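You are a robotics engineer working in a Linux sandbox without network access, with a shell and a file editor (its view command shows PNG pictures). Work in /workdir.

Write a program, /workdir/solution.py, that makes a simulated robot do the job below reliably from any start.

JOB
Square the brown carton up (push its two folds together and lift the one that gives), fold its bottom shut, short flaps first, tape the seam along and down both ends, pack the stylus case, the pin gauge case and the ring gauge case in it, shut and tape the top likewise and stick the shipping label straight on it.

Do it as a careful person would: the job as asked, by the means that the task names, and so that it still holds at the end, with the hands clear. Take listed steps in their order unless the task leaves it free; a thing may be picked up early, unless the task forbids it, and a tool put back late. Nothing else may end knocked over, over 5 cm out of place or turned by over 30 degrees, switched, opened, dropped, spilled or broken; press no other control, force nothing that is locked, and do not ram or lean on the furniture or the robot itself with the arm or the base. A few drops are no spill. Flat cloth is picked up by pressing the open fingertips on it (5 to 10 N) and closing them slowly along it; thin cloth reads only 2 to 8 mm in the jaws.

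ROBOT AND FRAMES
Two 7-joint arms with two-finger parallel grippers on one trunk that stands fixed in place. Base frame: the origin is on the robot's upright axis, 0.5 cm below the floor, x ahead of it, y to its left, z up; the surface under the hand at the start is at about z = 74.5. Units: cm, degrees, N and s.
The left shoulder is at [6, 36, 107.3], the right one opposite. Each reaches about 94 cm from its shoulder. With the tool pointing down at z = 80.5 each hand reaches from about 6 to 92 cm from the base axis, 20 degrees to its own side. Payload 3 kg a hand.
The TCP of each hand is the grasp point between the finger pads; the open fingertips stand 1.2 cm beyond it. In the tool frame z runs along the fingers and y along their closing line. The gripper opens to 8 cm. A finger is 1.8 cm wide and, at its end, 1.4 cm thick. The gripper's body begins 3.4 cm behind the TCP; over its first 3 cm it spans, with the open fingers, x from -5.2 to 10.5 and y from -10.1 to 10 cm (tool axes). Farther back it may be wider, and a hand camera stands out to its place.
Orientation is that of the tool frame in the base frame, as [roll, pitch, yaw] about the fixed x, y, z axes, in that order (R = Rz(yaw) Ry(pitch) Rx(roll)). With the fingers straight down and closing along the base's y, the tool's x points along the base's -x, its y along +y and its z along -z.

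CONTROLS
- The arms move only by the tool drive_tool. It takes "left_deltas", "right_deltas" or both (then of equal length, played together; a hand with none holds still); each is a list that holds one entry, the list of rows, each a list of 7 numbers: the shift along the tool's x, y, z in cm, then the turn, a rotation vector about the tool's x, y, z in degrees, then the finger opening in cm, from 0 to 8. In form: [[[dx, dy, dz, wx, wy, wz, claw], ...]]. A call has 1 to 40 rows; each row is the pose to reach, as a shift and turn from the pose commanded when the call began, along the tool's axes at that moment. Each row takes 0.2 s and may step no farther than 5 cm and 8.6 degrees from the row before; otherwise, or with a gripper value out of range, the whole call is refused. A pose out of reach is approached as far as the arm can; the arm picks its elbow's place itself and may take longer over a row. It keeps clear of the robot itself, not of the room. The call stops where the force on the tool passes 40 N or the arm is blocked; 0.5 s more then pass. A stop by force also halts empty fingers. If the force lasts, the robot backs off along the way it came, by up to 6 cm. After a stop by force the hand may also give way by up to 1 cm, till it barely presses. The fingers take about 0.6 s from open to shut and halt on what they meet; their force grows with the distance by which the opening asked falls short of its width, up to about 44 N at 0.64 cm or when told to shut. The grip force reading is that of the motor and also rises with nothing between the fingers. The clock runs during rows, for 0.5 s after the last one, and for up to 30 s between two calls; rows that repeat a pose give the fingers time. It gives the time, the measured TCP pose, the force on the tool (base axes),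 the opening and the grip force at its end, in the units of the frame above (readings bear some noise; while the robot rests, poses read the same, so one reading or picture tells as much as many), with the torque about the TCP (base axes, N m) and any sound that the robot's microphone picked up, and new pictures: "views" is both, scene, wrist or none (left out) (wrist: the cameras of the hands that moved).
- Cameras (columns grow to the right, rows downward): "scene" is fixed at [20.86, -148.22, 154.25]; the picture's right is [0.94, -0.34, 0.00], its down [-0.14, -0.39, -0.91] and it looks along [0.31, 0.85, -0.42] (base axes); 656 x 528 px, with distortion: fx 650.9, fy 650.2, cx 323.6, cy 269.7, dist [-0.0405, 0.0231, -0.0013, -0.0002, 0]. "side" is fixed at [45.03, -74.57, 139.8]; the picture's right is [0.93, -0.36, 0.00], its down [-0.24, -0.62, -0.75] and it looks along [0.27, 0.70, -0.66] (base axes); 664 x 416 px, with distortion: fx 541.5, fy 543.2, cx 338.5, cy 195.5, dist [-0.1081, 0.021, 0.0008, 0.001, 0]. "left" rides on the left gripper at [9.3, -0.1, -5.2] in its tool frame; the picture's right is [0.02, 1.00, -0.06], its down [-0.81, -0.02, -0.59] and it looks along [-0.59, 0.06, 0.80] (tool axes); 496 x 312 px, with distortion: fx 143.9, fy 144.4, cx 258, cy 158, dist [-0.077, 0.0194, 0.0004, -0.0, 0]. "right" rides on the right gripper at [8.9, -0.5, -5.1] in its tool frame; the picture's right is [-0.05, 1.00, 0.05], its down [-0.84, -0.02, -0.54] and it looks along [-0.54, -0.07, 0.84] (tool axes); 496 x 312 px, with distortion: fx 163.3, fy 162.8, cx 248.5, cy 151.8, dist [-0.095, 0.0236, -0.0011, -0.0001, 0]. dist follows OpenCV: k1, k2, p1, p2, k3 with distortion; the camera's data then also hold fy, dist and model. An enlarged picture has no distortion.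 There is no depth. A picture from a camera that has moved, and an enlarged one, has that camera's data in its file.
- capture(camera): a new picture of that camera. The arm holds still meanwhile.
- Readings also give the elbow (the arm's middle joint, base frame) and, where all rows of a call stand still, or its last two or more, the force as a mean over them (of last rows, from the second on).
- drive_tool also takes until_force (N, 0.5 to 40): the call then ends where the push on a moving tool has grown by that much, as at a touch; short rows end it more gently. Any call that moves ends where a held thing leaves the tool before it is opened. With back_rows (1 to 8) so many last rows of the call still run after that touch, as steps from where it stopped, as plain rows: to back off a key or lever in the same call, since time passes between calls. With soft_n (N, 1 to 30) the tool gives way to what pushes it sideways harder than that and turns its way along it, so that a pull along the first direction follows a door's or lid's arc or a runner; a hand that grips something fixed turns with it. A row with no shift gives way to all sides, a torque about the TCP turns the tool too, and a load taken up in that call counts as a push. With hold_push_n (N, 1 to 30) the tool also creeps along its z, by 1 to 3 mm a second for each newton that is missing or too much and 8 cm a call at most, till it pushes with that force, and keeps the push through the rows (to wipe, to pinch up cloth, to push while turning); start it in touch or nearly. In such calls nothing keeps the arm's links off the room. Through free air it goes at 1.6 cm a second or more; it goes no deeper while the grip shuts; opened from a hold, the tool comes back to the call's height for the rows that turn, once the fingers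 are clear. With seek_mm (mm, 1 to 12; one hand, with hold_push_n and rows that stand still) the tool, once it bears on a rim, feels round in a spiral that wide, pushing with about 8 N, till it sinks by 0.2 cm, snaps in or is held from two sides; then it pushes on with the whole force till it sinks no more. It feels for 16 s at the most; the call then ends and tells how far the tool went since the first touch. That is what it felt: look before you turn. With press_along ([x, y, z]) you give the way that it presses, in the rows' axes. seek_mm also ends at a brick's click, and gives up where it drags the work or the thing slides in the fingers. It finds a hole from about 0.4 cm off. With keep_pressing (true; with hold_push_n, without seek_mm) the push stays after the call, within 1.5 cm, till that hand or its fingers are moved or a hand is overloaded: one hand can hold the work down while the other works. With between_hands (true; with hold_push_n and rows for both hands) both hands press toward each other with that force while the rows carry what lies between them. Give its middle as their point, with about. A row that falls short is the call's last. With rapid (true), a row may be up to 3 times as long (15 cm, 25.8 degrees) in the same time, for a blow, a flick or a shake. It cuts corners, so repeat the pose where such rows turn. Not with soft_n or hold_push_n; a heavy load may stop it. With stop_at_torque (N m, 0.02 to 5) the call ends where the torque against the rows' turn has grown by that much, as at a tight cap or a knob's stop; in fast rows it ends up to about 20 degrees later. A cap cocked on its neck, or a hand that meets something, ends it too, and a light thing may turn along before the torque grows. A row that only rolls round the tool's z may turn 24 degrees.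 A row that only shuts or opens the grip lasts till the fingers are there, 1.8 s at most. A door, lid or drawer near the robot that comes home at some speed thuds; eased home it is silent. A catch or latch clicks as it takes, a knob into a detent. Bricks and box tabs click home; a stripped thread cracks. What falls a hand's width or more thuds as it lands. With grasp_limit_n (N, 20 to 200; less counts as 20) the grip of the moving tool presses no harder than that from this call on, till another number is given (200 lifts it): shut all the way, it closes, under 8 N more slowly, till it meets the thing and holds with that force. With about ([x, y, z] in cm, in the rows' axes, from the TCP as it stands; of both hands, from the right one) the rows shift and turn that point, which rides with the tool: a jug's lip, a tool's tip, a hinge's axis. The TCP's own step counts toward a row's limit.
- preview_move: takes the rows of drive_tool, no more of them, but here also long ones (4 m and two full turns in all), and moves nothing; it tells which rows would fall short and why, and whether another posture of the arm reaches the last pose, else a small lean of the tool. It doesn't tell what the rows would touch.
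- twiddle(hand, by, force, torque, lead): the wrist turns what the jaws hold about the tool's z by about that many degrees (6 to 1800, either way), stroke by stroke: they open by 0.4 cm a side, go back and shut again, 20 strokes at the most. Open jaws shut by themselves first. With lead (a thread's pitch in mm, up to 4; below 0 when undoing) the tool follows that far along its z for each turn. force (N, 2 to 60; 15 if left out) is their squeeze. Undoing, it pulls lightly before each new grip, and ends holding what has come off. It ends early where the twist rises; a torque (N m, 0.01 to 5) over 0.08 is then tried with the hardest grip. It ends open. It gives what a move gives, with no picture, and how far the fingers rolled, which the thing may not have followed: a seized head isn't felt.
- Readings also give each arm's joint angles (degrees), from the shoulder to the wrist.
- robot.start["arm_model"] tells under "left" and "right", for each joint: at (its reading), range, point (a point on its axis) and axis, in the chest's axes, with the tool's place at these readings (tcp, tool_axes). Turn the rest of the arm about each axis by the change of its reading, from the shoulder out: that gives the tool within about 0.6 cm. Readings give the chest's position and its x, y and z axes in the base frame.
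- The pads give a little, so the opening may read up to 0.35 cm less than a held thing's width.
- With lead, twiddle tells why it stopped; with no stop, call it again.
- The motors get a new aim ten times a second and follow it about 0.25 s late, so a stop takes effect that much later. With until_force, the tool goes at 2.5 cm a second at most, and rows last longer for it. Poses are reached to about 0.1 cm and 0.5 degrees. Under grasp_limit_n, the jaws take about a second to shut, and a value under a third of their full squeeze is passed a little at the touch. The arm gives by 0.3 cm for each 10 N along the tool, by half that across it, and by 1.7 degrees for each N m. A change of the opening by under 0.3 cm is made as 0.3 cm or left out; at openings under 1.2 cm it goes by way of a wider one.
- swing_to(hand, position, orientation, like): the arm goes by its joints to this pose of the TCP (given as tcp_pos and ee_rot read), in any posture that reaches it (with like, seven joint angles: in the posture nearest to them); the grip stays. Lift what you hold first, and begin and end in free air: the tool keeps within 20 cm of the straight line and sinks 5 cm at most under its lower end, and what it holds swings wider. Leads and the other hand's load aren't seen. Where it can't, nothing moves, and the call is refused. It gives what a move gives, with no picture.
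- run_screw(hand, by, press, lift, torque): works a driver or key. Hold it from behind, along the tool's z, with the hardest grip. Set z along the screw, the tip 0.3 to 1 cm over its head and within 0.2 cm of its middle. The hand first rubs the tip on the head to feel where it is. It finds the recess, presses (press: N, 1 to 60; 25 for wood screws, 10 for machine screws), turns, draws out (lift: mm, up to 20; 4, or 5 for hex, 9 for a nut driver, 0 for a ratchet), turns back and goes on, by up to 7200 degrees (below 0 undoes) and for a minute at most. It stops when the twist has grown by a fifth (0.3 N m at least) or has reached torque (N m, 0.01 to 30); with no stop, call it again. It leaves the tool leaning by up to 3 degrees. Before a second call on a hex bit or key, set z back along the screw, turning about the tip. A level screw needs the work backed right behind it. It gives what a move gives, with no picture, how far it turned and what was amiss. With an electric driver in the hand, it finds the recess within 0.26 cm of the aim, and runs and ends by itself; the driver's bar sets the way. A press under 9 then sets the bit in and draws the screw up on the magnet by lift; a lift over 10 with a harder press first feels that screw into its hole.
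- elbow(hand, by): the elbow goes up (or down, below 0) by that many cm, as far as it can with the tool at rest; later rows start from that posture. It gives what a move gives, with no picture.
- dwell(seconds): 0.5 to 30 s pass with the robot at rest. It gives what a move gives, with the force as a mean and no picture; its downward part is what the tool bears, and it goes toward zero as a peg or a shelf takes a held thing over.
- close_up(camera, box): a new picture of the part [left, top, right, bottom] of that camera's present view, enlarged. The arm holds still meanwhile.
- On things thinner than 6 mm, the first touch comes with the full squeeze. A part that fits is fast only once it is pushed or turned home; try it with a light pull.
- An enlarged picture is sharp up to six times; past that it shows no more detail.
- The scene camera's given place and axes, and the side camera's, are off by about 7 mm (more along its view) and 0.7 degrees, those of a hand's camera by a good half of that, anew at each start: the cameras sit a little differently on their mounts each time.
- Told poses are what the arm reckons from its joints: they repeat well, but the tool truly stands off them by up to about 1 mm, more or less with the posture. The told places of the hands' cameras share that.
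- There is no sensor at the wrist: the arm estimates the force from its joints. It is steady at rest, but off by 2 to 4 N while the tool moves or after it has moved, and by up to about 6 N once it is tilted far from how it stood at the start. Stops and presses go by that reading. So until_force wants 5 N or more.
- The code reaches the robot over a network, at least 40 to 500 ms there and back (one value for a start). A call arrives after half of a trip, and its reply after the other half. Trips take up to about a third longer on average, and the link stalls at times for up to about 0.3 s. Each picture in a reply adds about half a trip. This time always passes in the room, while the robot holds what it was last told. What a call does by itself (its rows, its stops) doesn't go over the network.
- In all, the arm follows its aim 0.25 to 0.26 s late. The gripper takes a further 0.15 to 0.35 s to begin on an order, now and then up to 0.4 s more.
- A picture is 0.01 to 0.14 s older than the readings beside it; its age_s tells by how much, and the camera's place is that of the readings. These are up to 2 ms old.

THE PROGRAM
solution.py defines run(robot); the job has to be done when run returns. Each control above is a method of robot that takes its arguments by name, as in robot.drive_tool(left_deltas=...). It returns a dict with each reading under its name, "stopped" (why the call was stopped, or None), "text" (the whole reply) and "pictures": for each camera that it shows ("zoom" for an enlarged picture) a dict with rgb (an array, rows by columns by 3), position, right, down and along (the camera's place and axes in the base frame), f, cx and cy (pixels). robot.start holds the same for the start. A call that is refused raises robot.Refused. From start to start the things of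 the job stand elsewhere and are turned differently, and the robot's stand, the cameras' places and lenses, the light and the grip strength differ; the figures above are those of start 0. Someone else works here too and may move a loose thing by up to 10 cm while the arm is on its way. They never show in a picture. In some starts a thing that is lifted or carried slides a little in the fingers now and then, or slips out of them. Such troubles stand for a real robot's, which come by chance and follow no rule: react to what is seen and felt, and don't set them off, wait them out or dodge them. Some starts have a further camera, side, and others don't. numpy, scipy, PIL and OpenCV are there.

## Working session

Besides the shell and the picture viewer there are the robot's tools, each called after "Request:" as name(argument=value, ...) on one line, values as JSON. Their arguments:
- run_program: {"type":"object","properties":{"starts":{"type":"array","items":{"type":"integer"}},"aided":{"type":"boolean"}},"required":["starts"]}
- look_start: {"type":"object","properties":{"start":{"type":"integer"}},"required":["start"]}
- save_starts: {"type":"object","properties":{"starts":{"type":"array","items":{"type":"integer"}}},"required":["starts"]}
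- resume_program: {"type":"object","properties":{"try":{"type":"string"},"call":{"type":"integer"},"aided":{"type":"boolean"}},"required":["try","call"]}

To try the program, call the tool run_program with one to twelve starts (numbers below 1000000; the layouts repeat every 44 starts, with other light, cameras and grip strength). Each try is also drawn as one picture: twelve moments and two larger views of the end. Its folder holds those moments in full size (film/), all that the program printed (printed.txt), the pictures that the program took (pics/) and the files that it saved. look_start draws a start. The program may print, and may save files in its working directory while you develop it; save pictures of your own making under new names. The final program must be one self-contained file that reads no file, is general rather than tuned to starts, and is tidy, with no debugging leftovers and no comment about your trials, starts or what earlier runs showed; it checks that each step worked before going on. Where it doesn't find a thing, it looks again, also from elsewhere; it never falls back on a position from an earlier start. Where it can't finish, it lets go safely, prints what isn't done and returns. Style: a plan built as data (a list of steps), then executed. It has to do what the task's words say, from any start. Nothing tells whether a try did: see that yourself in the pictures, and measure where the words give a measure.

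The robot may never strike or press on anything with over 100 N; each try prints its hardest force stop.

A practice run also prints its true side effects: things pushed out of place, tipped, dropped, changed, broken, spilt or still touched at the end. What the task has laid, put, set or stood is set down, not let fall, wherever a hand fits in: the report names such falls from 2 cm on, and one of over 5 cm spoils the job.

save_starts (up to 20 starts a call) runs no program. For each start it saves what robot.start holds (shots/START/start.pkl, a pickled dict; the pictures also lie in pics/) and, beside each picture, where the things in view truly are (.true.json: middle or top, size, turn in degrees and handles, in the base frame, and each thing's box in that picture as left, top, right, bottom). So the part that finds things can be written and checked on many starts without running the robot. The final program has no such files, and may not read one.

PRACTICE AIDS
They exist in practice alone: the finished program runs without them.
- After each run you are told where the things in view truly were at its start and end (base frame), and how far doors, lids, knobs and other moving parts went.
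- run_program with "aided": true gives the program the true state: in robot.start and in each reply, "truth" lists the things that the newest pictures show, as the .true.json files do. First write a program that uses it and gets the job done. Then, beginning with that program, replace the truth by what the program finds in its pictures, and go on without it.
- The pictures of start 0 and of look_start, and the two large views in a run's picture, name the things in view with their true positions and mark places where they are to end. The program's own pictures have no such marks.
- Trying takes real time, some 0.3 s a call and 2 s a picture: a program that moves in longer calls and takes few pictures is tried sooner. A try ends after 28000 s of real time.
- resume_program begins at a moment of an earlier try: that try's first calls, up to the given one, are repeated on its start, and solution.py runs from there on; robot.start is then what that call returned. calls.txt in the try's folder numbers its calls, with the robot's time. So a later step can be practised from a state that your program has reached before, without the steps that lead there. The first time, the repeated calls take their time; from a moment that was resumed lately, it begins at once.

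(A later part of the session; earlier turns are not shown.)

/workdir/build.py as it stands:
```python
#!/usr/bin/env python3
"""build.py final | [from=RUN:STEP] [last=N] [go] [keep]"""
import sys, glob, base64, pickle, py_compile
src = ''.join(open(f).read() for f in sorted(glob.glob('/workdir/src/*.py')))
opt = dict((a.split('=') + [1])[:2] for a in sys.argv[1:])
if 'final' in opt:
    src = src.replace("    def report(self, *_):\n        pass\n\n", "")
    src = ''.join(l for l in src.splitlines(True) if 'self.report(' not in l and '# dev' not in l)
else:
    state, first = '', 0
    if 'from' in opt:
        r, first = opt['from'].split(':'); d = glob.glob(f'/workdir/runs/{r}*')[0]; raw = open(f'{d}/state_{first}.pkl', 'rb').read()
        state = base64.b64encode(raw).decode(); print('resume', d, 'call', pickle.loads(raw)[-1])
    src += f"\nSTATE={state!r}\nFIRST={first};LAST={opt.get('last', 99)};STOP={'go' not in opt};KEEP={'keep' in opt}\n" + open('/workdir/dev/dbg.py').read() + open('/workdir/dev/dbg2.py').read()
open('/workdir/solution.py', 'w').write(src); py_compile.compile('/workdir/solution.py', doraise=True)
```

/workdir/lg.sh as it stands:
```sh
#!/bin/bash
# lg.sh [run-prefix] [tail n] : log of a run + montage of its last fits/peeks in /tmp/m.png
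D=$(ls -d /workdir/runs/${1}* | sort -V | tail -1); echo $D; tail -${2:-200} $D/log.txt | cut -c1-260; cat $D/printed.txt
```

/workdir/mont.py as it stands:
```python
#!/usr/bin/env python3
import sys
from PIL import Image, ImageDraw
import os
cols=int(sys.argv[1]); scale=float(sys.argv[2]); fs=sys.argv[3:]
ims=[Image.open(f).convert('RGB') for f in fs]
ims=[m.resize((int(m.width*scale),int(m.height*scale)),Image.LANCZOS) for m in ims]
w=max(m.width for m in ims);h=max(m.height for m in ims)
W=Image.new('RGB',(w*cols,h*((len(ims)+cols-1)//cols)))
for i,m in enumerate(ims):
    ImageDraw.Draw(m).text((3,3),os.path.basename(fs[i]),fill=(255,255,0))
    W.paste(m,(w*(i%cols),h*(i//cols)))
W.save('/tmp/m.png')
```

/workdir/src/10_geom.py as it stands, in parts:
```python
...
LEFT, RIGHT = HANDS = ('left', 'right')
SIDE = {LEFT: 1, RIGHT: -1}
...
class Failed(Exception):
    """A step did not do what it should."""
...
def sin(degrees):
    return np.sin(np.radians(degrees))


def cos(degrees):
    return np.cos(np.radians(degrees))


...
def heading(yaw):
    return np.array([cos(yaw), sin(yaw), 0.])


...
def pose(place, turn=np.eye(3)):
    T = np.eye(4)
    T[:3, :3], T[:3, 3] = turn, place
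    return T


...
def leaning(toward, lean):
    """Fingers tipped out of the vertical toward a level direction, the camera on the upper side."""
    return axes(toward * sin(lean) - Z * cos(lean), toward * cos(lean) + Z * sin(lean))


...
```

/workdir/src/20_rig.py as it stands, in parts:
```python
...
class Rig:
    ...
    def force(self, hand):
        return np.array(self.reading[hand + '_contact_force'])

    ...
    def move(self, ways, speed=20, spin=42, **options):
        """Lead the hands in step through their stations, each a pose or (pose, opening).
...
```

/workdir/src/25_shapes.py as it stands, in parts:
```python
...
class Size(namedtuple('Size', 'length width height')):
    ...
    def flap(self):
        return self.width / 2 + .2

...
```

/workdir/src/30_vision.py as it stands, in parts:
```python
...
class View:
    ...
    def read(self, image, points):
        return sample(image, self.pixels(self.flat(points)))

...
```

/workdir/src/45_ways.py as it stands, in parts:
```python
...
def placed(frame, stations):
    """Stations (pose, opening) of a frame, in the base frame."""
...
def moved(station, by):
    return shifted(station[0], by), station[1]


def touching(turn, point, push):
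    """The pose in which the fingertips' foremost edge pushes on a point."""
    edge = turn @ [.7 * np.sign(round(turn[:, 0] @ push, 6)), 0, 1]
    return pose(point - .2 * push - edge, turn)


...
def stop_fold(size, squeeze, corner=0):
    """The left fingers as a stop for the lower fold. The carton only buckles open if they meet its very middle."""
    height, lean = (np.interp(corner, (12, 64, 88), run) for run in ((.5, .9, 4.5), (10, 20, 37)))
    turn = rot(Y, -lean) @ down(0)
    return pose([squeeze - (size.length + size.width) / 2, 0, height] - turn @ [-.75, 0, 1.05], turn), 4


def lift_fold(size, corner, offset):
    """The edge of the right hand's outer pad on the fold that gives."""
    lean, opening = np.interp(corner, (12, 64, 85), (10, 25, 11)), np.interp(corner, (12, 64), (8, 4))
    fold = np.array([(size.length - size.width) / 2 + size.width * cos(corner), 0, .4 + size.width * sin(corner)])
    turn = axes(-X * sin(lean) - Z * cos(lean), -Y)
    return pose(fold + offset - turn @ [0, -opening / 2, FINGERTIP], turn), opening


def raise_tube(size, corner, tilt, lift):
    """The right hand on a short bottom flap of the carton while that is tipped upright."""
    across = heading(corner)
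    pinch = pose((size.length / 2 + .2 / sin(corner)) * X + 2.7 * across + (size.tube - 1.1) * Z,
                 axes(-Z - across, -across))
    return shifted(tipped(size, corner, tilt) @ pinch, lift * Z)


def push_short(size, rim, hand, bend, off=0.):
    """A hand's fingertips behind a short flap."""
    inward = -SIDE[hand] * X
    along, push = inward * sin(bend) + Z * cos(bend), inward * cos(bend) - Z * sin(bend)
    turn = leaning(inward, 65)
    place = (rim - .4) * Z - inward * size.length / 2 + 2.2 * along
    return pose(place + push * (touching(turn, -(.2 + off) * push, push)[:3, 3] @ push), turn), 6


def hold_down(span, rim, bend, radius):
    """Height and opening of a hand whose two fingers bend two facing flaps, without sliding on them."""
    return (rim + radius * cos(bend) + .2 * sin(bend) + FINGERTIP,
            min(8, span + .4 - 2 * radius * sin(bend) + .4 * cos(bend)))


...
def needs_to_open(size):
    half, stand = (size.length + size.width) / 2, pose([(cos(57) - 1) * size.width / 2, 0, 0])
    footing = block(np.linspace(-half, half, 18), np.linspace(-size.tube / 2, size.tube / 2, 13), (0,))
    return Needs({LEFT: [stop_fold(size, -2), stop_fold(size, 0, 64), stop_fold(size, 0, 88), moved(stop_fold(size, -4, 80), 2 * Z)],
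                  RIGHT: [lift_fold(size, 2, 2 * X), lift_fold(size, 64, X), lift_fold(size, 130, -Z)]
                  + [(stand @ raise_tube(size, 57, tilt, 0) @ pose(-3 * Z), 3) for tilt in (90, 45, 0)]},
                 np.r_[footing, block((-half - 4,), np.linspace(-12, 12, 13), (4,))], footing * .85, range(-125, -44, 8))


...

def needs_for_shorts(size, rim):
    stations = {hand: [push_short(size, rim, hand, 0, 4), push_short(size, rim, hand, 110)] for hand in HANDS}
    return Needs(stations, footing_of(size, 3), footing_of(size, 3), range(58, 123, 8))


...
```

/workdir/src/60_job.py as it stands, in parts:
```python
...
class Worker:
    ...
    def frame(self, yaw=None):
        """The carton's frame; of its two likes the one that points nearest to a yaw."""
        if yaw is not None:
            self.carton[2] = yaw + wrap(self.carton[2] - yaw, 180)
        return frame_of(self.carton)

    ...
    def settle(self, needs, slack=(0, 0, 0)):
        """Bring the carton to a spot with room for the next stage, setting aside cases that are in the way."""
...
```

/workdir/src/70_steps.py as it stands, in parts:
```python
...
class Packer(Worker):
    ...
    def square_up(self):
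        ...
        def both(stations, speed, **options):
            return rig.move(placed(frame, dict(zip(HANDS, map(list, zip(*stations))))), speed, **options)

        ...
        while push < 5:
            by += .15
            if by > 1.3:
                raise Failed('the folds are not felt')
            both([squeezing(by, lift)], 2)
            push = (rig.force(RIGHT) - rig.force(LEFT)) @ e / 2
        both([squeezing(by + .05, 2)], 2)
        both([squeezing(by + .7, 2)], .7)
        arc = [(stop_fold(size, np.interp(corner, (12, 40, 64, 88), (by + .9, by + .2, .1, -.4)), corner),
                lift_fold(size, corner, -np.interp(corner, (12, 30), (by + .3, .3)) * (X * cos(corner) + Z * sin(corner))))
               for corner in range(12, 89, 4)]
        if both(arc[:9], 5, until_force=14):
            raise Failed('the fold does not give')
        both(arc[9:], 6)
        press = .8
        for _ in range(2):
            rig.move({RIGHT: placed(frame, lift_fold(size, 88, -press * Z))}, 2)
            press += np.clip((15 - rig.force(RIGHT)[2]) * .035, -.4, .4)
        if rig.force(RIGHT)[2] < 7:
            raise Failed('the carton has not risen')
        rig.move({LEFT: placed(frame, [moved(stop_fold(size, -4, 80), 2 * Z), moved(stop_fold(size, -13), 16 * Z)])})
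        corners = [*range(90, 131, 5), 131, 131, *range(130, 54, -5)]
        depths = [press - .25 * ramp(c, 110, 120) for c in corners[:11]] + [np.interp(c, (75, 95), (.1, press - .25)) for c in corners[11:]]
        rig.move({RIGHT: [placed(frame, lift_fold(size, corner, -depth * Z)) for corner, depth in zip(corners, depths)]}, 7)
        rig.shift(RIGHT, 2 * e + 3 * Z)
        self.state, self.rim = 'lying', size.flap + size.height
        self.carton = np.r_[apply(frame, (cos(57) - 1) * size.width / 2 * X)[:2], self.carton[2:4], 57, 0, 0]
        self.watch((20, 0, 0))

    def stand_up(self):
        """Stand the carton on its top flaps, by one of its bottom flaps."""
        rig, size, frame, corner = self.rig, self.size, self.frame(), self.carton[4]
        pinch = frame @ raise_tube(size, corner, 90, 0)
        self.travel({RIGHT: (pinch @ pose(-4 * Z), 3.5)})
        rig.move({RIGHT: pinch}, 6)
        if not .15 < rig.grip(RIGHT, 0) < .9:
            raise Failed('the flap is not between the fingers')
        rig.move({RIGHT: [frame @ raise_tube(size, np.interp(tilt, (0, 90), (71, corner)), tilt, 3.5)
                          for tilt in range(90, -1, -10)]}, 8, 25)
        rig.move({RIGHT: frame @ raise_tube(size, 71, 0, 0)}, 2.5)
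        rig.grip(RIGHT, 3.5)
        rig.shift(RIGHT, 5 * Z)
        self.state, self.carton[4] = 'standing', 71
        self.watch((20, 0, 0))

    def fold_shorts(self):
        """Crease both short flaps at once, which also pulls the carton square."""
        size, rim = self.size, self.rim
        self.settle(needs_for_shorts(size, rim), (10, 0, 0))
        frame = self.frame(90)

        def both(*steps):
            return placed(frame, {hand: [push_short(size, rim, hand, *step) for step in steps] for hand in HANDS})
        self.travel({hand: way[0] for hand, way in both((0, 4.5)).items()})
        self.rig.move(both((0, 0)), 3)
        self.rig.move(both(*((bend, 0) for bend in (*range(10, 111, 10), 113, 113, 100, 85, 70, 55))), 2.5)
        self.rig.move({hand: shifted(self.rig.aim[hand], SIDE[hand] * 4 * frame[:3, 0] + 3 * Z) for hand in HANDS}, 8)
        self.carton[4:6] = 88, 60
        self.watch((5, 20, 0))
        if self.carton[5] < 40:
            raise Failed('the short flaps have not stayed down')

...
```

```bash
cd /workdir; ./lg.sh 055 200 | tail -n +20
```

```text
#42 t=84.3 l:[45.1 -9.4 79.2] e=0.09 F=[-1 0 -0] g=4.0 r:[ 60.8 -39 80.6] e=0.06 F=[0 2 1] g=8.0 q=[ 124 -43 -130 120 -38 42 -10] lw=2 rw=2 
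#43 t=85.7 l:[45.1 -9.4 76.3] e=0.13 F=[-1 -1 -0] g=4.0 r:[ 60.9 -39 77.6] e=0.06 F=[0 1 0] g=8.0 q=[ 127 -46 -134 119 -39 40 -9] lw=2 rw=2 
#44 t=87.3 l:[ 45.7 -10.4 76.2] e=0.27 F=[-5 6 3] g=4.0 r:[ 60.4 -38.1 77.9] e=0.33 F=[ 2 -4 -0] g=8.0 q=[ 127 -45 -134 121 -40 39 -8] lw=2 rw=2 
#45 t=89.0 l:[ 45.7 -10.4 76.2] e=0.29 F=[-5 7 3] g=4.0 r:[ 60.3 -38.1 79.7] e=0.35 F=[ 4 -4 -1] g=8.0 q=[ 126 -43 -131 122 -38 40 -8] lw=2 rw=2 
#46 t=90.8 l:[ 45.8 -10.6 76.3] e=0.72 F=[-12 18 7] g=4.0 r:[ 60.3 -38.1 79.9] e=0.99 F=[ 10 -16 4] g=8.0 q=[ 126 -43 -131 122 -39 40 -7] lw=11 rw=11 
#47 t=94.8 l:[ 45.6 -10.2 76.3] e=0.36 F=[-6 8 -0] g=4.0 r:[ 59.2 -35.8 87.3] e=0.53 F=[ 4 -5 5] g=5.6 q=[ 115 -40 -117 123 -25 50 -15] lw=45 rw=45 
#48 t=98.0 l:[45.2 -9.6 79.5] e=0.32 F=[-3 1 1] g=4.0 q=[ 58 41 -20 125 -49 -30 37] r:[ 54.9 -27.6 91.2] e=0.49 F=[-0 1 0] g=4.0 q=[ 112 -28 -106 134 -23 45 -5] lw=86 rw=86 stopped in row 11 (right hand): the force on the tool passed its limit at 40 N (the rea
!! Failed('stopped in row 11 (right hand): the force on the tool passed its limit at 40 N (the readings are from after the stop); the commanded pose is now the measured one') ['square_up:1369', 'both:1348', 'move:189', 'drive:1478']
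```

```bash
cd /workdir; ./lg.sh 055 200 | head -20 | cut -c1-200; grep '#48' runs/055_start2/log.txt; ./mont.py 2 1 $(ls runs/055_start2/pics/*zoom*.png | tail -1) $(ls runs/055_start2/film/* | tail -1)
```

```text
/workdir/runs/055_start2
== 2 square the carton up (call 24)
#25 t=40.4 l:[ 46.9 7.7 114.8] e=0.07 F=[-2 1 0] g=0.0 r:[ 46.8 -48.3 114.7] e=0.19 F=[ 1 1 -0] g=0.0  
   carton 0.98 64.92 -20.41 -87.44 74.86 33.91 24.39 14.35 
   spot 3.90 54.00 -26.00 -61.00 
#28 t=46.6 r:[ 64.9 -20.4 78.9] e=0.06 F=[0 1 0] g=8.0 l:[ 46.9 11.6 114.8] e=0.01 F=[-1 0 -0] g=0.0 lw=2 rw=2 
#29 t=48.3 r:[ 65 -20.5 77.3] e=0.37 F=[-3 -1 10] g=8.0 lw=2 rw=2 
#30 t=55.5 r:[ 54.1 -26.2 77.3] e=0.42 F=[ 1 -2 8] g=8.0 lw=2 rw=2 
#31 t=56.4 r:[ 53.9 -26 80.8] e=0.15 F=[-1 3 0] g=8.0 lw=2 rw=2 
#32 t=60.4 l:[ 38 2 114.8] e=0.07 F=[-1 -0 0] g=0.0 r:[ 37.8 -54 114.8] e=0.18 F=[0 2 0] g=0.0  
   carton 0.97 54.14 -26.47 -68.97 74.86 33.91 24.39 14.35 
   spot 2.71 54.00 -26.00 -61.00 
#35 t=66.3 r:[ 54.1 -26.4 78.8] e=0.10 F=[-2 2 1] g=8.0 l:[ 38 5.6 114.8] e=0.04 F=[-1 -0 -0] g=0.0 lw=2 rw=2 
#36 t=68.0 r:[ 54.1 -26.5 77.3] e=0.40 F=[-4 1 13] g=8.0 lw=2 rw=2 
#37 t=73.6 r:[ 54.1 -26.1 77.3] e=0.39 F=[-1 0 10] g=8.0 lw=2 rw=2 
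#38 t=74.6 r:[ 54 -26.1 80.9] e=0.10 F=[-1 1 -0] g=8.0 lw=2 rw=2 
#39 t=78.7 l:[ 38 2 114.9] e=0.01 F=[-0 -1 1] g=0.0 r:[ 37.8 -54 114.8] e=0.16 F=[-0 3 -1] g=0.0  
   carton 0.94 54.05 -26.10 -62.04 74.86 33.91 24.39 14.35 
   spot 2.49 54.05 -26.10 -62.04 
#42 t=84.3 l:[45.1 -9.4 79.2] e=0.09 F=[-1 0 -0] g=4.0 r:[ 60.8 -39 80.6] e=0.06 F=[0 2 1] g=8.0 q=[ 124 -43 -130 120 -38 42 -10] lw=2 rw=2 
#48 t=98.0 l:[45.2 -9.6 79.5] e=0.32 F=[-3 1 1] g=4.0 q=[ 58 41 -20 125 -49 -30 37] r:[ 54.9 -27.6 91.2] e=0.49 F=[-0 1 0] g=4.0 q=[ 112 -28 -106 134 -23 45 -5] lw=86 rw=86 stopped in row 11 (right hand): the force on the tool passed its limit at 40 N (the readings are from after the stop); the commanded pose is now the measured one
```

View /tmp/m.png

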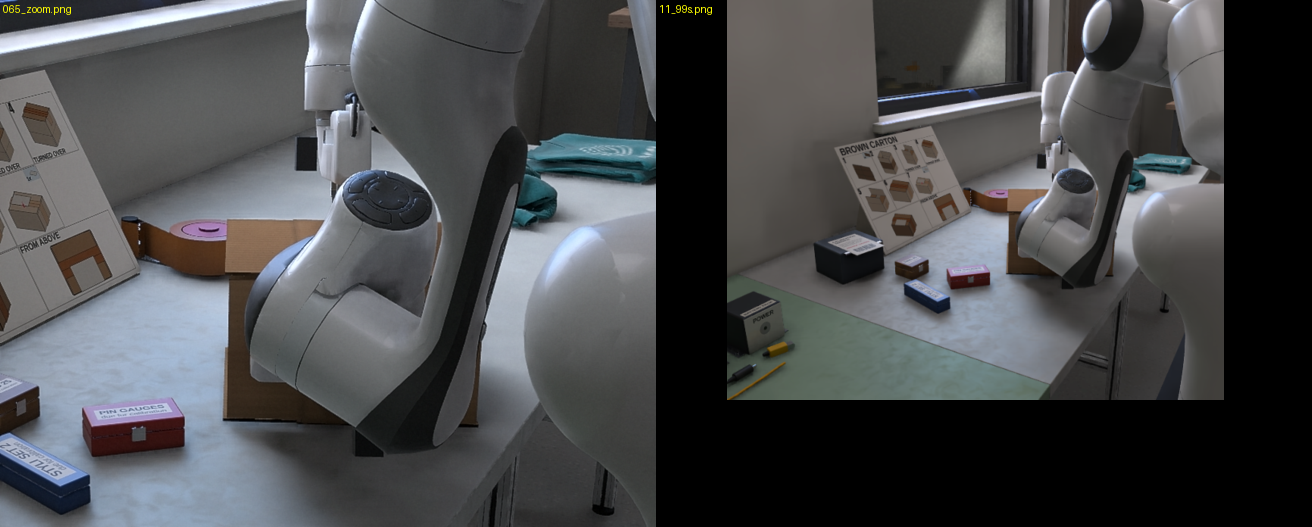

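```bash
cd /workdir && python3 - <<'E'
p='src/45_ways.py'; s=open(p).read()
s=s.replace("(12, 64, 88), run) for run in ((.5, .9, 4.5), (10, 20, 37)))","(12, 60, 76), run) for run in ((.5, .9, 2.2), (10, 20, 27)))")
s=s.replace("np.interp(corner, (12, 64, 85), (10, 25, 11)), np.interp(corner, (12, 64), (8, 4))","np.interp(corner, (12, 56, 76), (10, 24, 11)), np.interp(corner, (12, 64), (8, 4))")
s=s.replace("stop_fold(size, 0, 64), stop_fold(size, 0, 88), moved(stop_fold(size, -4, 80), 2 * Z)]","stop_fold(size, 0, 60), stop_fold(size, -3, 76)]")
open(p,'w').write(s)
p='src/70_steps.py'; s=open(p).read()
a=s.index("        arc = [(stop_fold"); b=s.index("        corners = [*range(90, 131, 5)")
s=s[:a]+'''        arc = [(stop_fold(size, np.interp(corner, (12, 40, 64), (by + .9, by + .2, .1)), corner),
                lift_fold(size, corner, -np.interp(corner, (12, 30, 76), (by + .3, .3, .1)) * (X * cos(corner) + Z * sin(corner))))
               for corner in range(12, 77, 4)]
        if both(arc[:9], 5, until_force=14):
            raise Failed('the fold does not give')
        both(arc[9:], 3)
        press = .6
        for _ in range(2):
            rig.move({RIGHT: placed(frame, lift_fold(size, 77, -press * Z))}, 2)
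            press += np.clip((16 - rig.force(RIGHT)[2]) * .035, -.4, .4)
        if rig.force(RIGHT)[2] < 7:
            raise Failed('the carton has not risen')
        both([(stop_fold(size, (77 - corner) / 8, 76), lift_fold(size, corner, -press * Z)) for corner in range(78, 91, 4)], 3)
        rig.move({LEFT: placed(frame, [moved(stop_fold(size, -5, 76), 2 * Z), moved(stop_fold(size, -13), 16 * Z)])})
'''+s[b:]
open(p,'w').write(s)
E
./build.py from=050:2
```

```text
resume /workdir/runs/050_start2 call 24
```

Request:
resume_program(try="050_start2", call=24, aided=true)

```text
start 2: the program ran to its end; ended at 159 s after 50 calls; force stops 0; side effects: none; picture: runs/056_start2/film.png
truly, at the start (base frame, cm): brown carton middle [64.6, -13.0, 75.0], turned -87.0 degrees; stylus case middle [64.8, 15.0, 76.2], turned -15.0 degrees; brown carton inside top [60.2, -13.2, 82.4], turned -87.0 degrees; pin gauge case middle [62.2, 3.1, 76.4], turned -134.0 degrees; ring gauge case middle [76.2, 5.6, 76.5], turned -95.0 degrees; shipping label middle [86.7, 12.5, 82.4], turned -100.0 degrees; brown carton back bottom flap middle [56.6, -27.9, 75.9], turned to 0.0 degrees (shut 90.0, open 0.0); brown carton right bottom flap middle [57.2, -30.5, 75.3], turned to -0.0 degrees (shut 90.0, open 0.0); brown carton back wall middle [65.3, -27.4, 75.9], turned to 178.0 degrees (shut 90.0, open 0.0); brown carton right wall middle [65.5, -30.1, 75.3], turned to 2.0 degrees (shut 90.0, open 0.0); brown carton front bottom flap middle [55.9, -13.5, 75.0], turned to 0.0 degrees (shut 90.0, open 0.0); brown carton left bottom flap middle [56.1, -10.8, 75.7], turned to 0.0 degrees (shut 90.0, open 0.0); brown carton back top flap middle [74.0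, -27.0, 75.9], turned to 0.0 degrees (shut 90.0, open 0.0); brown carton right top flap middle [73.8, -29.6, 75.3], turned to -0.0 degrees (shut 90.0, open 0.0); brown carton left wall middle [64.5, -10.4, 75.7], turned to 2.0 degrees (shut 90.0, open 0.0); brown carton front top flap middle [73.3, -12.6, 75.0], turned to 0.0 degrees (shut 90.0, open 0.0)
truly, at the end (base frame, cm): brown carton middle [48.4, -31.0, 87.2], turned 14.0 degrees; stylus case middle [64.8, 15.0, 76.2], turned -15.0 degrees; brown carton inside top [46.7, -23.8, 91.6], turned 14.0 degrees; pin gauge case middle [62.2, 3.1, 76.4], turned -134.0 degrees; ring gauge case middle [76.2, 5.6, 76.5], turned -95.0 degrees; shipping label middle [86.7, 12.5, 82.4], turned -100.0 degrees; brown carton front bottom flap middle [48.4, -31.0, 95.9], turned to 0.1 degrees (shut 90.0, open 0.0); brown carton left bottom flap middle [41.3, -26.3, 95.5], turned to 1.4 degrees (shut 90.0, open 0.0); brown carton back bottom flap middle [53.5, -17.1, 95.9], turned to 0.1 degrees (shut 90.0, open 0.0)
truly, parts that move: brown carton back bottom flap turns from 90 (shut) to 0 (open) degrees: 0 at the start, 0 to 0.1 on the way, 0.1 at the end; brown carton right bottom flap turns from 90 (shut) to 0 (open) degrees: -0 at the start, -3.8 to 2.7 on the way, 1.4 at the end; brown carton back wall turns from 90 (shut) to 0 (open) degrees: 178 at the start, 90.3 to 178 on the way, 124.5 at the end; brown carton right wall turns from 90 (shut) to 0 (open) degrees: 2 at the start, 2 to 89.7 on the way, 55.5 at the end; brown carton front bottom flap turns from 90 (shut) to 0 (open) degrees: 0 at the start, 0 to 0.1 on the way, 0.1 at the end; brown carton left bottom flap turns from 90 (shut) to 0 (open) degrees: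 0 at the start, 0 to 2.7 on the way, 1.4 at the end; brown carton back top flap turns from 90 (shut) to 0 (open) degrees: 0 at the start, 0 to 2.9 on the way, 0.2 at the end; brown carton right top flap turns from 90 (shut) to 0 (open) degrees: -0 at the start, -0 to -0 on the way, -0 at the end
```

```bash
cd /workdir; ./lg.sh 056 200 | tail -n +14 | cut -c1-230
```

```text
#36 t=67.4 l:[46.8 -9.2 76.2] e=0.04 F=[-1 0 1] g=4.0 r:[ 59.8 -40 77.6] e=0.05 F=[1 2 0] g=8.0 q=[ 125 -45 -134 122 -40 38 -5] lw=2 rw=2 
#37 t=68.9 l:[ 47.2 -10.2 76.3] e=0.25 F=[-4 7 2] g=4.0 r:[ 59.4 -39.1 77.8] e=0.36 F=[ 2 -5 -0] g=8.0 q=[ 126 -44 -134 123 -39 36 -4] lw=2 rw=2 
#38 t=70.7 l:[ 47.2 -10.2 76.3] e=0.30 F=[-4 7 2] g=4.0 r:[ 59.4 -39 79.7] e=0.29 F=[ 2 -6 -0] g=8.0 q=[ 124 -42 -132 124 -38 38 -5] lw=2 rw=2 
#39 t=72.5 l:[ 47.3 -10.3 76.3] e=0.76 F=[-9 21 7] g=4.0 r:[ 59.3 -39 79.8] e=0.92 F=[ 7 -15 2] g=8.0 q=[ 124 -41 -132 124 -38 38 -4] lw=11 rw=11 
#40 t=76.4 l:[ 47.2 -10 76.3] e=0.35 F=[-3 7 1] g=4.0 r:[ 58.4 -36.6 87.4] e=0.44 F=[ 4 -7 6] g=5.6 q=[ 112 -38 -117 125 -23 48 -12] lw=45 rw=45 
#41 t=80.4 l:[47 -9.9 77.6] e=0.16 F=[-2 4 -1] g=4.0 r:[ 55.9 -30.6 90.8] e=0.21 F=[ 2 -1 6] g=4.0 q=[ 111 -27 -108 134 -23 44 -3] lw=82 rw=82 
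#42 t=81.5 r:[ 55.9 -30.6 90.8] e=0.67 F=[-2 -5 19] g=4.0 q=[ 112 -27 -108 134 -23 43 -3] lw=82 rw=82 
#43 t=82.5 r:[ 55.8 -30.5 90.8] e=0.55 F=[-1 -4 17] g=4.0 q=[ 112 -27 -108 134 -23 43 -3] lw=82 rw=82 
#44 t=84.7 l:[46.4 -8.3 77.7] e=0.15 F=[-3 4 1] g=4.0 r:[ 54.5 -27.5 91.2] e=0.49 F=[ 2 -2 14] g=4.0 q=[ 112 -25 -105 136 -22 42 0] lw=89 rw=89 
#45 t=86.4 l:[42.1 2 92.2] e=0.09 F=[-0 -0 -0] g=4.0 lw=90 rw=90 
#46 t=93.1 r:[ 57.6 -35 88.9] e=0.09 F=[-1 2 1] g=4.7 q=[ 110 -39 -113 126 -20 51 -13] lw=58 rw=58 
#47 t=94.2 r:[ 58.5 -36.8 92 ] e=0.03 F=[-1 1 0] g=4.7 q=[ 106 -38 -110 123 -18 56 -15] lw=58 rw=58 
#48 t=97.4 l:[ 38 4.5 114.8] e=0.07 F=[-1 1 -0] g=0.0 q=[-90 37 142 139 -32 60 34] r:[ 37.9 -51.5 114.8] e=0.13 F=[-0 3 0] g=0.0 lw=58 rw=58 
#49 t=102.1 swing left [ 28. -30.  15. 140.   7.  53.   4.]
   carton 0.72 52.90 -23.03 -66.54 74.86 58.95 0.00 0.00 lw=58 rw=58
== 3 stand it bottom up (call 51)
#52 t=106.4 r:[ 45.1 -40.4 86.1] e=0.11 F=[ 0 2 -1] g=3.5 q=[ 65 -59 -114 164 -32 3 -34] lw=58 rw=58 
#53 t=107.9 r:[ 47.1 -38 83.6] e=0.14 F=[1 3 0] g=3.5 q=[ 78 -59 -120 161 -30 -5 -33] lw=59 rw=59 
#54 t=109.7 r:[ 47.1 -37.9 83.6] e=0.13 F=[1 3 0] g=0.3 q=[ 78 -59 -120 161 -30 -5 -33] lw=59 rw=59 
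#55 t=116.6 r:[ 59.5 -32 101.8] e=0.06 F=[-0 2 0] g=0.3 q=[ 145 -45 -124 80 -23 117 20] lw=64 rb=-4 rw=64 
#56 t=118.8 r:[ 59.6 -31.9 98.9] e=0.49 F=[-3 2 14] g=0.3 q=[ 145 -47 -124 82 -24 113 21] bt=3 lw=64 rw=64 
#57 t=121.4 r:[ 59.6 -31.9 98.9] e=0.50 F=[-2 1 2] g=3.5 q=[ 144 -47 -124 83 -24 113 21] lw=64 rw=64 
#58 t=122.6 r:[ 59.6 -32 103.4] e=0.54 F=[-1 2 0] g=3.5 q=[ 145 -45 -122 79 -23 119 21] lw=64 rw=64 
#59 t=126.1 r:[ 38 -51 114.9] e=0.08 F=[0 2 1] g=0.0 q=[ 112 48 -153 145 36 80 -90] lw=64 rw=64 
#60 t=131.7 swing right [  6. -50. -30. 148. -11.  68. -49.]
   carton 0.63 52.14 -23.25 -60.45 74.86 66.28 0.00 0.00 | true [51.0, -20.4, 91.6] -60.0 lw=64 rw=64
== 4 fold the short bottom flaps (call 62)
   spot 1.84 52.14 -23.25 -60.45 
#63 t=139.0 l:[44.3 -9.4 94 ] e=0.04 F=[-3 3 -0] g=6.0 q=[ 34 13 15 131 161 29 9] r:[ 59.9 -37.1 94 ] e=0.11 F=[2 3 1] g=6.0 lw=64 rw=64 
#64 t=141.3 l:[ 46.6 -13.4 94 ] e=0.13 F=[-3 2 -0] g=6.0 q=[ 35 19 15 122 161 25 8] r:[ 57.7 -33.2 93.9] e=0.08 F=[ 3 1 -0] g=6.0 lb=3 lw=77 rb=3 rw=77 
#65 t=147.5 l:[ 47.8 -15.5 94.4] e=0.12 F=[-3 1 0] g=6.0 q=[ 36 22 15 116 162 22 8] r:[ 56.5 -31 94.3] e=0.08 F=[1 3 1] g=6.0 lw=55 rw=55 
#66 t=149.1 l:[ 45.8 -12 97.4] e=0.05 F=[-3 -0 -0] g=6.0 q=[ 34 13 16 124 159 22 12] r:[ 58.4 -34.5 97.2] e=0.15 F=[ 0 3 -0] g=6.0 lw=56 rw=56 
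#67 t=154.8 l:[ 38 4.7 114.9] e=0.03 F=[-1 1 0] g=0.0 r:[ 38 -51.2 114.8] e=0.05 F=[ 1 1 -1] g=0.0 lw=56 rw=56 
   carton 0.23 53.60 -22.49 165.33 74.86 83.78 60.00 0.00 | true [46.7, -23.8, 91.6] 14.0 lw=56 rw=56
#70 t=157.1 l:[ 35 8.8 121.8] e=0.07 F=[-1 0 1] g=0.0 r:[ 35 -55.3 121.9] e=0.02 F=[-0 1 -0] g=0.0  
   carton 0.25 50.09 -23.13 69.37 74.86 103.36 30.51 0.00 | true [46.7, -23.8, 91.6] 14.0 
!! Failed('the carton does not stand as it should') ['fold_shorts:1415', 'watch:1043']
```

```bash
cd /workdir && ls runs/056_start2/*.jpg; ./mont.py 2 1.3 runs/056_start2/fit_05[01]*.jpg runs/056_start2/fit_06[12]*.jpg
```

```text
runs/056_start2/fit_026_carton.jpg
runs/056_start2/fit_027_carton.jpg
runs/056_start2/fit_033_carton.jpg
runs/056_start2/fit_034_carton.jpg
runs/056_start2/fit_050_carton.jpg
runs/056_start2/fit_051_carton.jpg
runs/056_start2/fit_061_carton.jpg
runs/056_start2/fit_062_carton.jpg
runs/056_start2/fit_068_carton.jpg
runs/056_start2/fit_069_carton.jpg
runs/056_start2/fit_071_carton.jpg
runs/056_start2/fit_072_carton.jpg
```

View /tmp/m.png

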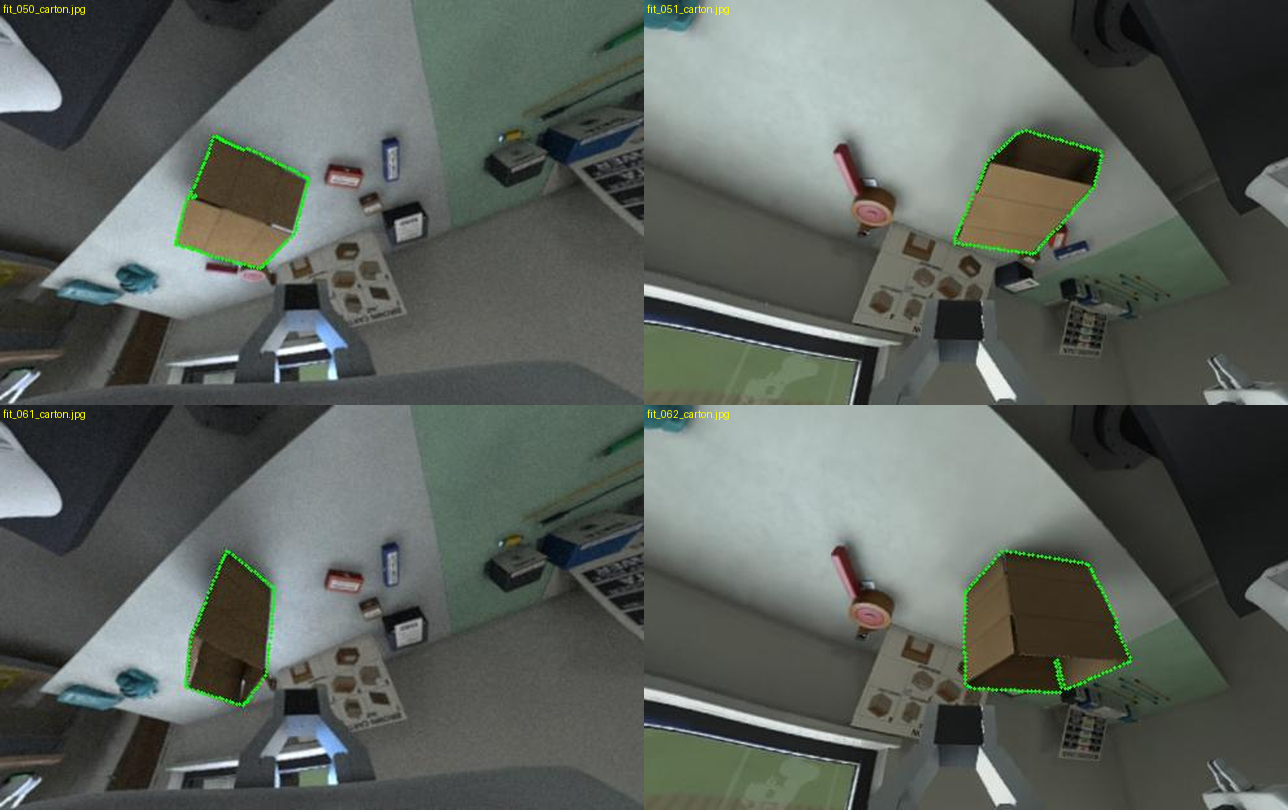

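```bash
cd /workdir && python3 - <<'E'
p='src/45_ways.py'; s=open(p).read()
a=s.index("def push_short("); b=s.index("def hold_down(")
s=s[:a]+'''def push_short(size, rim, hand, bend, off=0., corner=90):
    """A hand's fingertips behind the middle of a short flap."""
    inward = -SIDE[hand] * heading(corner - 90)
    along, push = inward * sin(bend) + Z * cos(bend), inward * cos(bend) - Z * sin(bend)
    turn = leaning(inward, 65)
    place = (rim - .4) * Z + SIDE[hand] * X * size.length / 2 + 2.2 * along
    return pose(place + push * (touching(turn, -(.2 + off) * push, push)[:3, 3] @ push), turn), 6


'''+s[b:]
s=s.replace("[push_short(size, rim, hand, 0, 4), push_short(size, rim, hand, 110)]","[push_short(size, rim, hand, 0, 4, corner), push_short(size, rim, hand, 110)]")
s=s.replace("def needs_for_shorts(size, rim):","def needs_for_shorts(size, rim, corner):")
s=s.replace("range(58, 123, 8))","range(150 - int(corner), 121, 6))")
open(p,'w').write(s)
p='src/70_steps.py'; s=open(p).read()
s=s.replace("self.settle(needs_for_shorts(size, rim), (10, 0, 0))\n        frame = self.frame(90)","self.settle(needs_for_shorts(size, rim, self.carton[4]), (10, 0, 0))\n        frame, corner = self.frame(90), self.carton[4]")
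s=s.replace("{hand: [push_short(size, rim, hand, *step) for step in steps] for hand in HANDS})","{hand: [push_short(size, rim, hand, bend, off, np.interp(bend, (8, 36), (corner, 90)))\n                                         for bend, off in steps] for hand in HANDS})")
s=s.replace("for bend in (*range(10, 111, 10), 113, 113, 100, 85, 70, 55))), 2.5)","for bend in (*range(8, 111, 7), 113, 113, 100, 85, 70, 55))), 2.5, 20)")
s=s.replace("rig.move({RIGHT: frame @ raise_tube(size, 71, 0, 0)}, 2.5)","rig.move({RIGHT: frame @ raise_tube(size, 66, 0, -.3)}, 1.5, until_force=5)").replace("(71, corner)), tilt","(66, corner)), tilt").replace("'standing', 71","'standing', 66")
open(p,'w').write(s)
E
./build.py from=056:3
```

```text
resume /workdir/runs/056_start2 call 51
```

Request:
resume_program(try="056_start2", call=51, aided=true)

```text
start 2: the program ran to its end; ended at 158 s after 23 calls; force stops 0; side effects: none; picture: runs/057_start2/film.png
truly, at the start (base frame, cm): brown carton middle [64.6, -13.0, 75.0], turned -87.0 degrees; stylus case middle [64.8, 15.0, 76.2], turned -15.0 degrees; brown carton inside top [60.2, -13.2, 82.4], turned -87.0 degrees; pin gauge case middle [62.2, 3.1, 76.4], turned -134.0 degrees; ring gauge case middle [76.2, 5.6, 76.5], turned -95.0 degrees; shipping label middle [86.7, 12.5, 82.4], turned -100.0 degrees; brown carton back bottom flap middle [56.6, -27.9, 75.9], turned to 0.0 degrees (shut 90.0, open 0.0); brown carton right bottom flap middle [57.2, -30.5, 75.3], turned to -0.0 degrees (shut 90.0, open 0.0); brown carton back wall middle [65.3, -27.4, 75.9], turned to 178.0 degrees (shut 90.0, open 0.0); brown carton right wall middle [65.5, -30.1, 75.3], turned to 2.0 degrees (shut 90.0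, open 0.0); brown carton front bottom flap middle [55.9, -13.5, 75.0], turned to 0.0 degrees (shut 90.0, open 0.0); brown carton left bottom flap middle [56.1, -10.8, 75.7], turned to 0.0 degrees (shut 90.0, open 0.0); brown carton back top flap middle [74.0, -27.0, 75.9], turned to 0.0 degrees (shut 90.0, open 0.0); brown carton right top flap middle [73.8, -29.6, 75.3], turned to -0.0 degrees (shut 90.0, open 0.0); brown carton left wall middle [64.5, -10.4, 75.7], turned to 2.0 degrees (shut 90.0, open 0.0); brown carton front top flap middle [73.3, -12.6, 75.0], turned to 0.0 degrees (shut 90.0, open 0.0)
truly, at the end (base frame, cm): brown carton middle [51.7, -28.6, 87.2], turned 9.0 degrees; stylus case middle [64.8, 15.0, 76.2], turned -15.0 degrees; brown carton inside top [50.5, -21.3, 91.6], turned 9.0 degrees; pin gauge case middle [62.2, 3.1, 76.4], turned -134.0 degrees; ring gauge case middle [76.2, 5.6, 76.5], turned -95.0 degrees; shipping label middle [86.7, 12.5, 82.4], turned -100.0 degrees; brown carton front bottom flap middle [51.7, -28.6, 95.9], turned to 0.1 degrees (shut 90.0, open 0.0); brown carton back bottom flap middle [57.6, -15.0, 95.9], turned to 0.1 degrees (shut 90.0, open 0.0); brown carton left bottom flap middle [44.8, -23.3, 95.5], turned to 0.4 degrees (shut 90.0, open 0.0)
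truly, parts that move: brown carton back bottom flap turns from 90 (shut) to 0 (open) degrees: 0 at the start, 0 to 0.1 on the way, 0.1 at the end; brown carton right bottom flap turns from 90 (shut) to 0 (open) degrees: -0 at the start, -3.8 to 0.6 on the way, 0.3 at the end; brown carton back wall turns from 90 (shut) to 0 (open) degrees: 178 at the start, 90.3 to 178 on the way, 123.7 at the end; brown carton right wall turns from 90 (shut) to 0 (open) degrees: 2 at the start, 2 to 89.7 on the way, 56.3 at the end; brown carton front bottom flap turns from 90 (shut) to 0 (open) degrees: 0 at the start, 0 to 0.1 on the way, 0.1 at the end; brown carton left bottom flap turns from 90 (shut) to 0 (open) degrees: 0 at the start, 0 to 0.4 on the way, 0.4 at the end; brown carton back top flap turns from 90 (shut) to 0 (open) degrees: 0 at the start, 0 to 1.2 on the way, 0.8 at the end; brown carton right top flap turns from 90 (shut) to 0 (open) degrees: -0 at the start, -0 to -0 on the way, -0 at the end
```

```bash
cd /workdir; ./lg.sh 057 200 | cut -c1-230
```

```text
/workdir/runs/057_start2
== 3 stand it bottom up (call 51)
#52 t=105.9 r:[ 45.1 -40.4 86 ] e=0.11 F=[0 2 0] g=3.5 q=[ 65 -59 -114 164 -31 3 -34] lw=58 rw=58 
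#53 t=107.5 r:[ 47.1 -38 83.6] e=0.13 F=[ 2 3 -0] g=3.5 q=[ 78 -59 -120 161 -30 -5 -33] lw=59 rw=59 
#54 t=109.2 r:[ 47.1 -38 83.6] e=0.12 F=[2 3 0] g=0.3 q=[ 78 -59 -120 161 -30 -5 -33] lw=59 rw=59 
#55 t=116.0 r:[ 59.5 -32.2 101.9] e=0.10 F=[-1 2 -1] g=0.3 q=[ 143 -45 -123 81 -20 116 24] lw=64 rb=-4 rw=64 
#56 t=119.1 r:[ 59.6 -32.2 99 ] e=0.88 F=[-1 1 1] g=0.3 q=[ 143 -46 -125 83 -21 112 24] lw=64 rw=64 TOUCH
#57 t=120.9 r:[ 59.6 -32.2 99 ] e=0.00 F=[-1 1 0] g=3.5 q=[ 143 -46 -125 83 -21 112 24] lw=64 rw=64 
#58 t=122.0 r:[ 59.6 -32.3 104 ] e=0.04 F=[-1 1 -0] g=3.5 q=[ 143 -44 -123 79 -20 118 24] lw=64 rw=64 
#59 t=125.5 r:[ 38 -51 115] e=0.15 F=[-1 4 -0] g=0.0 q=[ 113 47 -154 145 35 79 -90] lw=64 rw=64 
#60 t=131.3 swing right [  6. -50. -30. 148. -11.  68. -49.]
   carton 0.51 53.01 -22.98 -63.51 74.86 63.11 0.00 0.00 | true [51.9, -20.0, 91.6] -65.0 lw=64 rw=64
== 4 fold the short bottom flaps (call 62)
   spot 0.76 53.01 -22.98 -63.51 
#63 t=138.1 l:[48.6 -8.1 94 ] e=0.09 F=[-1 1 1] g=6.0 q=[ 25 18 13 126 103 45 38] r:[ 57.3 -37.8 94 ] e=0.10 F=[2 2 1] g=6.0 lw=64 rw=64 
#64 t=140.4 l:[ 48.6 -12.6 93.9] e=0.03 F=[-2 2 1] g=6.0 q=[ 28 22 14 120 105 41 39] r:[ 57.3 -33.3 93.9] e=0.08 F=[2 2 0] g=6.0 lw=59 rw=59 
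#65 t=147.0 l:[ 49.1 -15.1 94.3] e=0.06 F=[-2 1 1] g=6.0 q=[ 37 22 13 116 151 24 16] r:[ 56.9 -30.9 94.3] e=0.09 F=[1 3 1] g=6.0 lw=56 rw=56 
#66 t=148.6 l:[ 47.3 -11.5 97.3] e=0.07 F=[-4 2 -1] g=6.0 q=[ 35 14 14 124 148 24 20] r:[ 58.7 -34.5 97.3] e=0.12 F=[ 1 2 -1] g=6.0 lw=56 rw=56 
#67 t=154.3 l:[ 38 5 114.9] e=0.08 F=[-0 1 -0] g=0.0 r:[ 38 -50.9 114.8] e=0.08 F=[ 0 2 -1] g=0.0 lw=56 
   carton 0.27 55.49 -22.05 178.42 74.86 71.20 60.00 0.00 | true [50.5, -21.3, 91.6] 9.0 lw=56
#70 t=156.6 l:[ 34.9 9 121.9] e=0.08 F=[-1 1 -1] g=0.0 r:[ 35 -55 121.9] e=0.03 F=[-0 2 -1] g=0.0  
   carton 0.23 53.86 -21.13 65.03 74.86 103.20 59.58 0.00 | true [50.5, -21.3, 91.6] 9.0 
!! Failed('the carton does not stand as it should') ['fold_shorts:1416', 'watch:1043']
```

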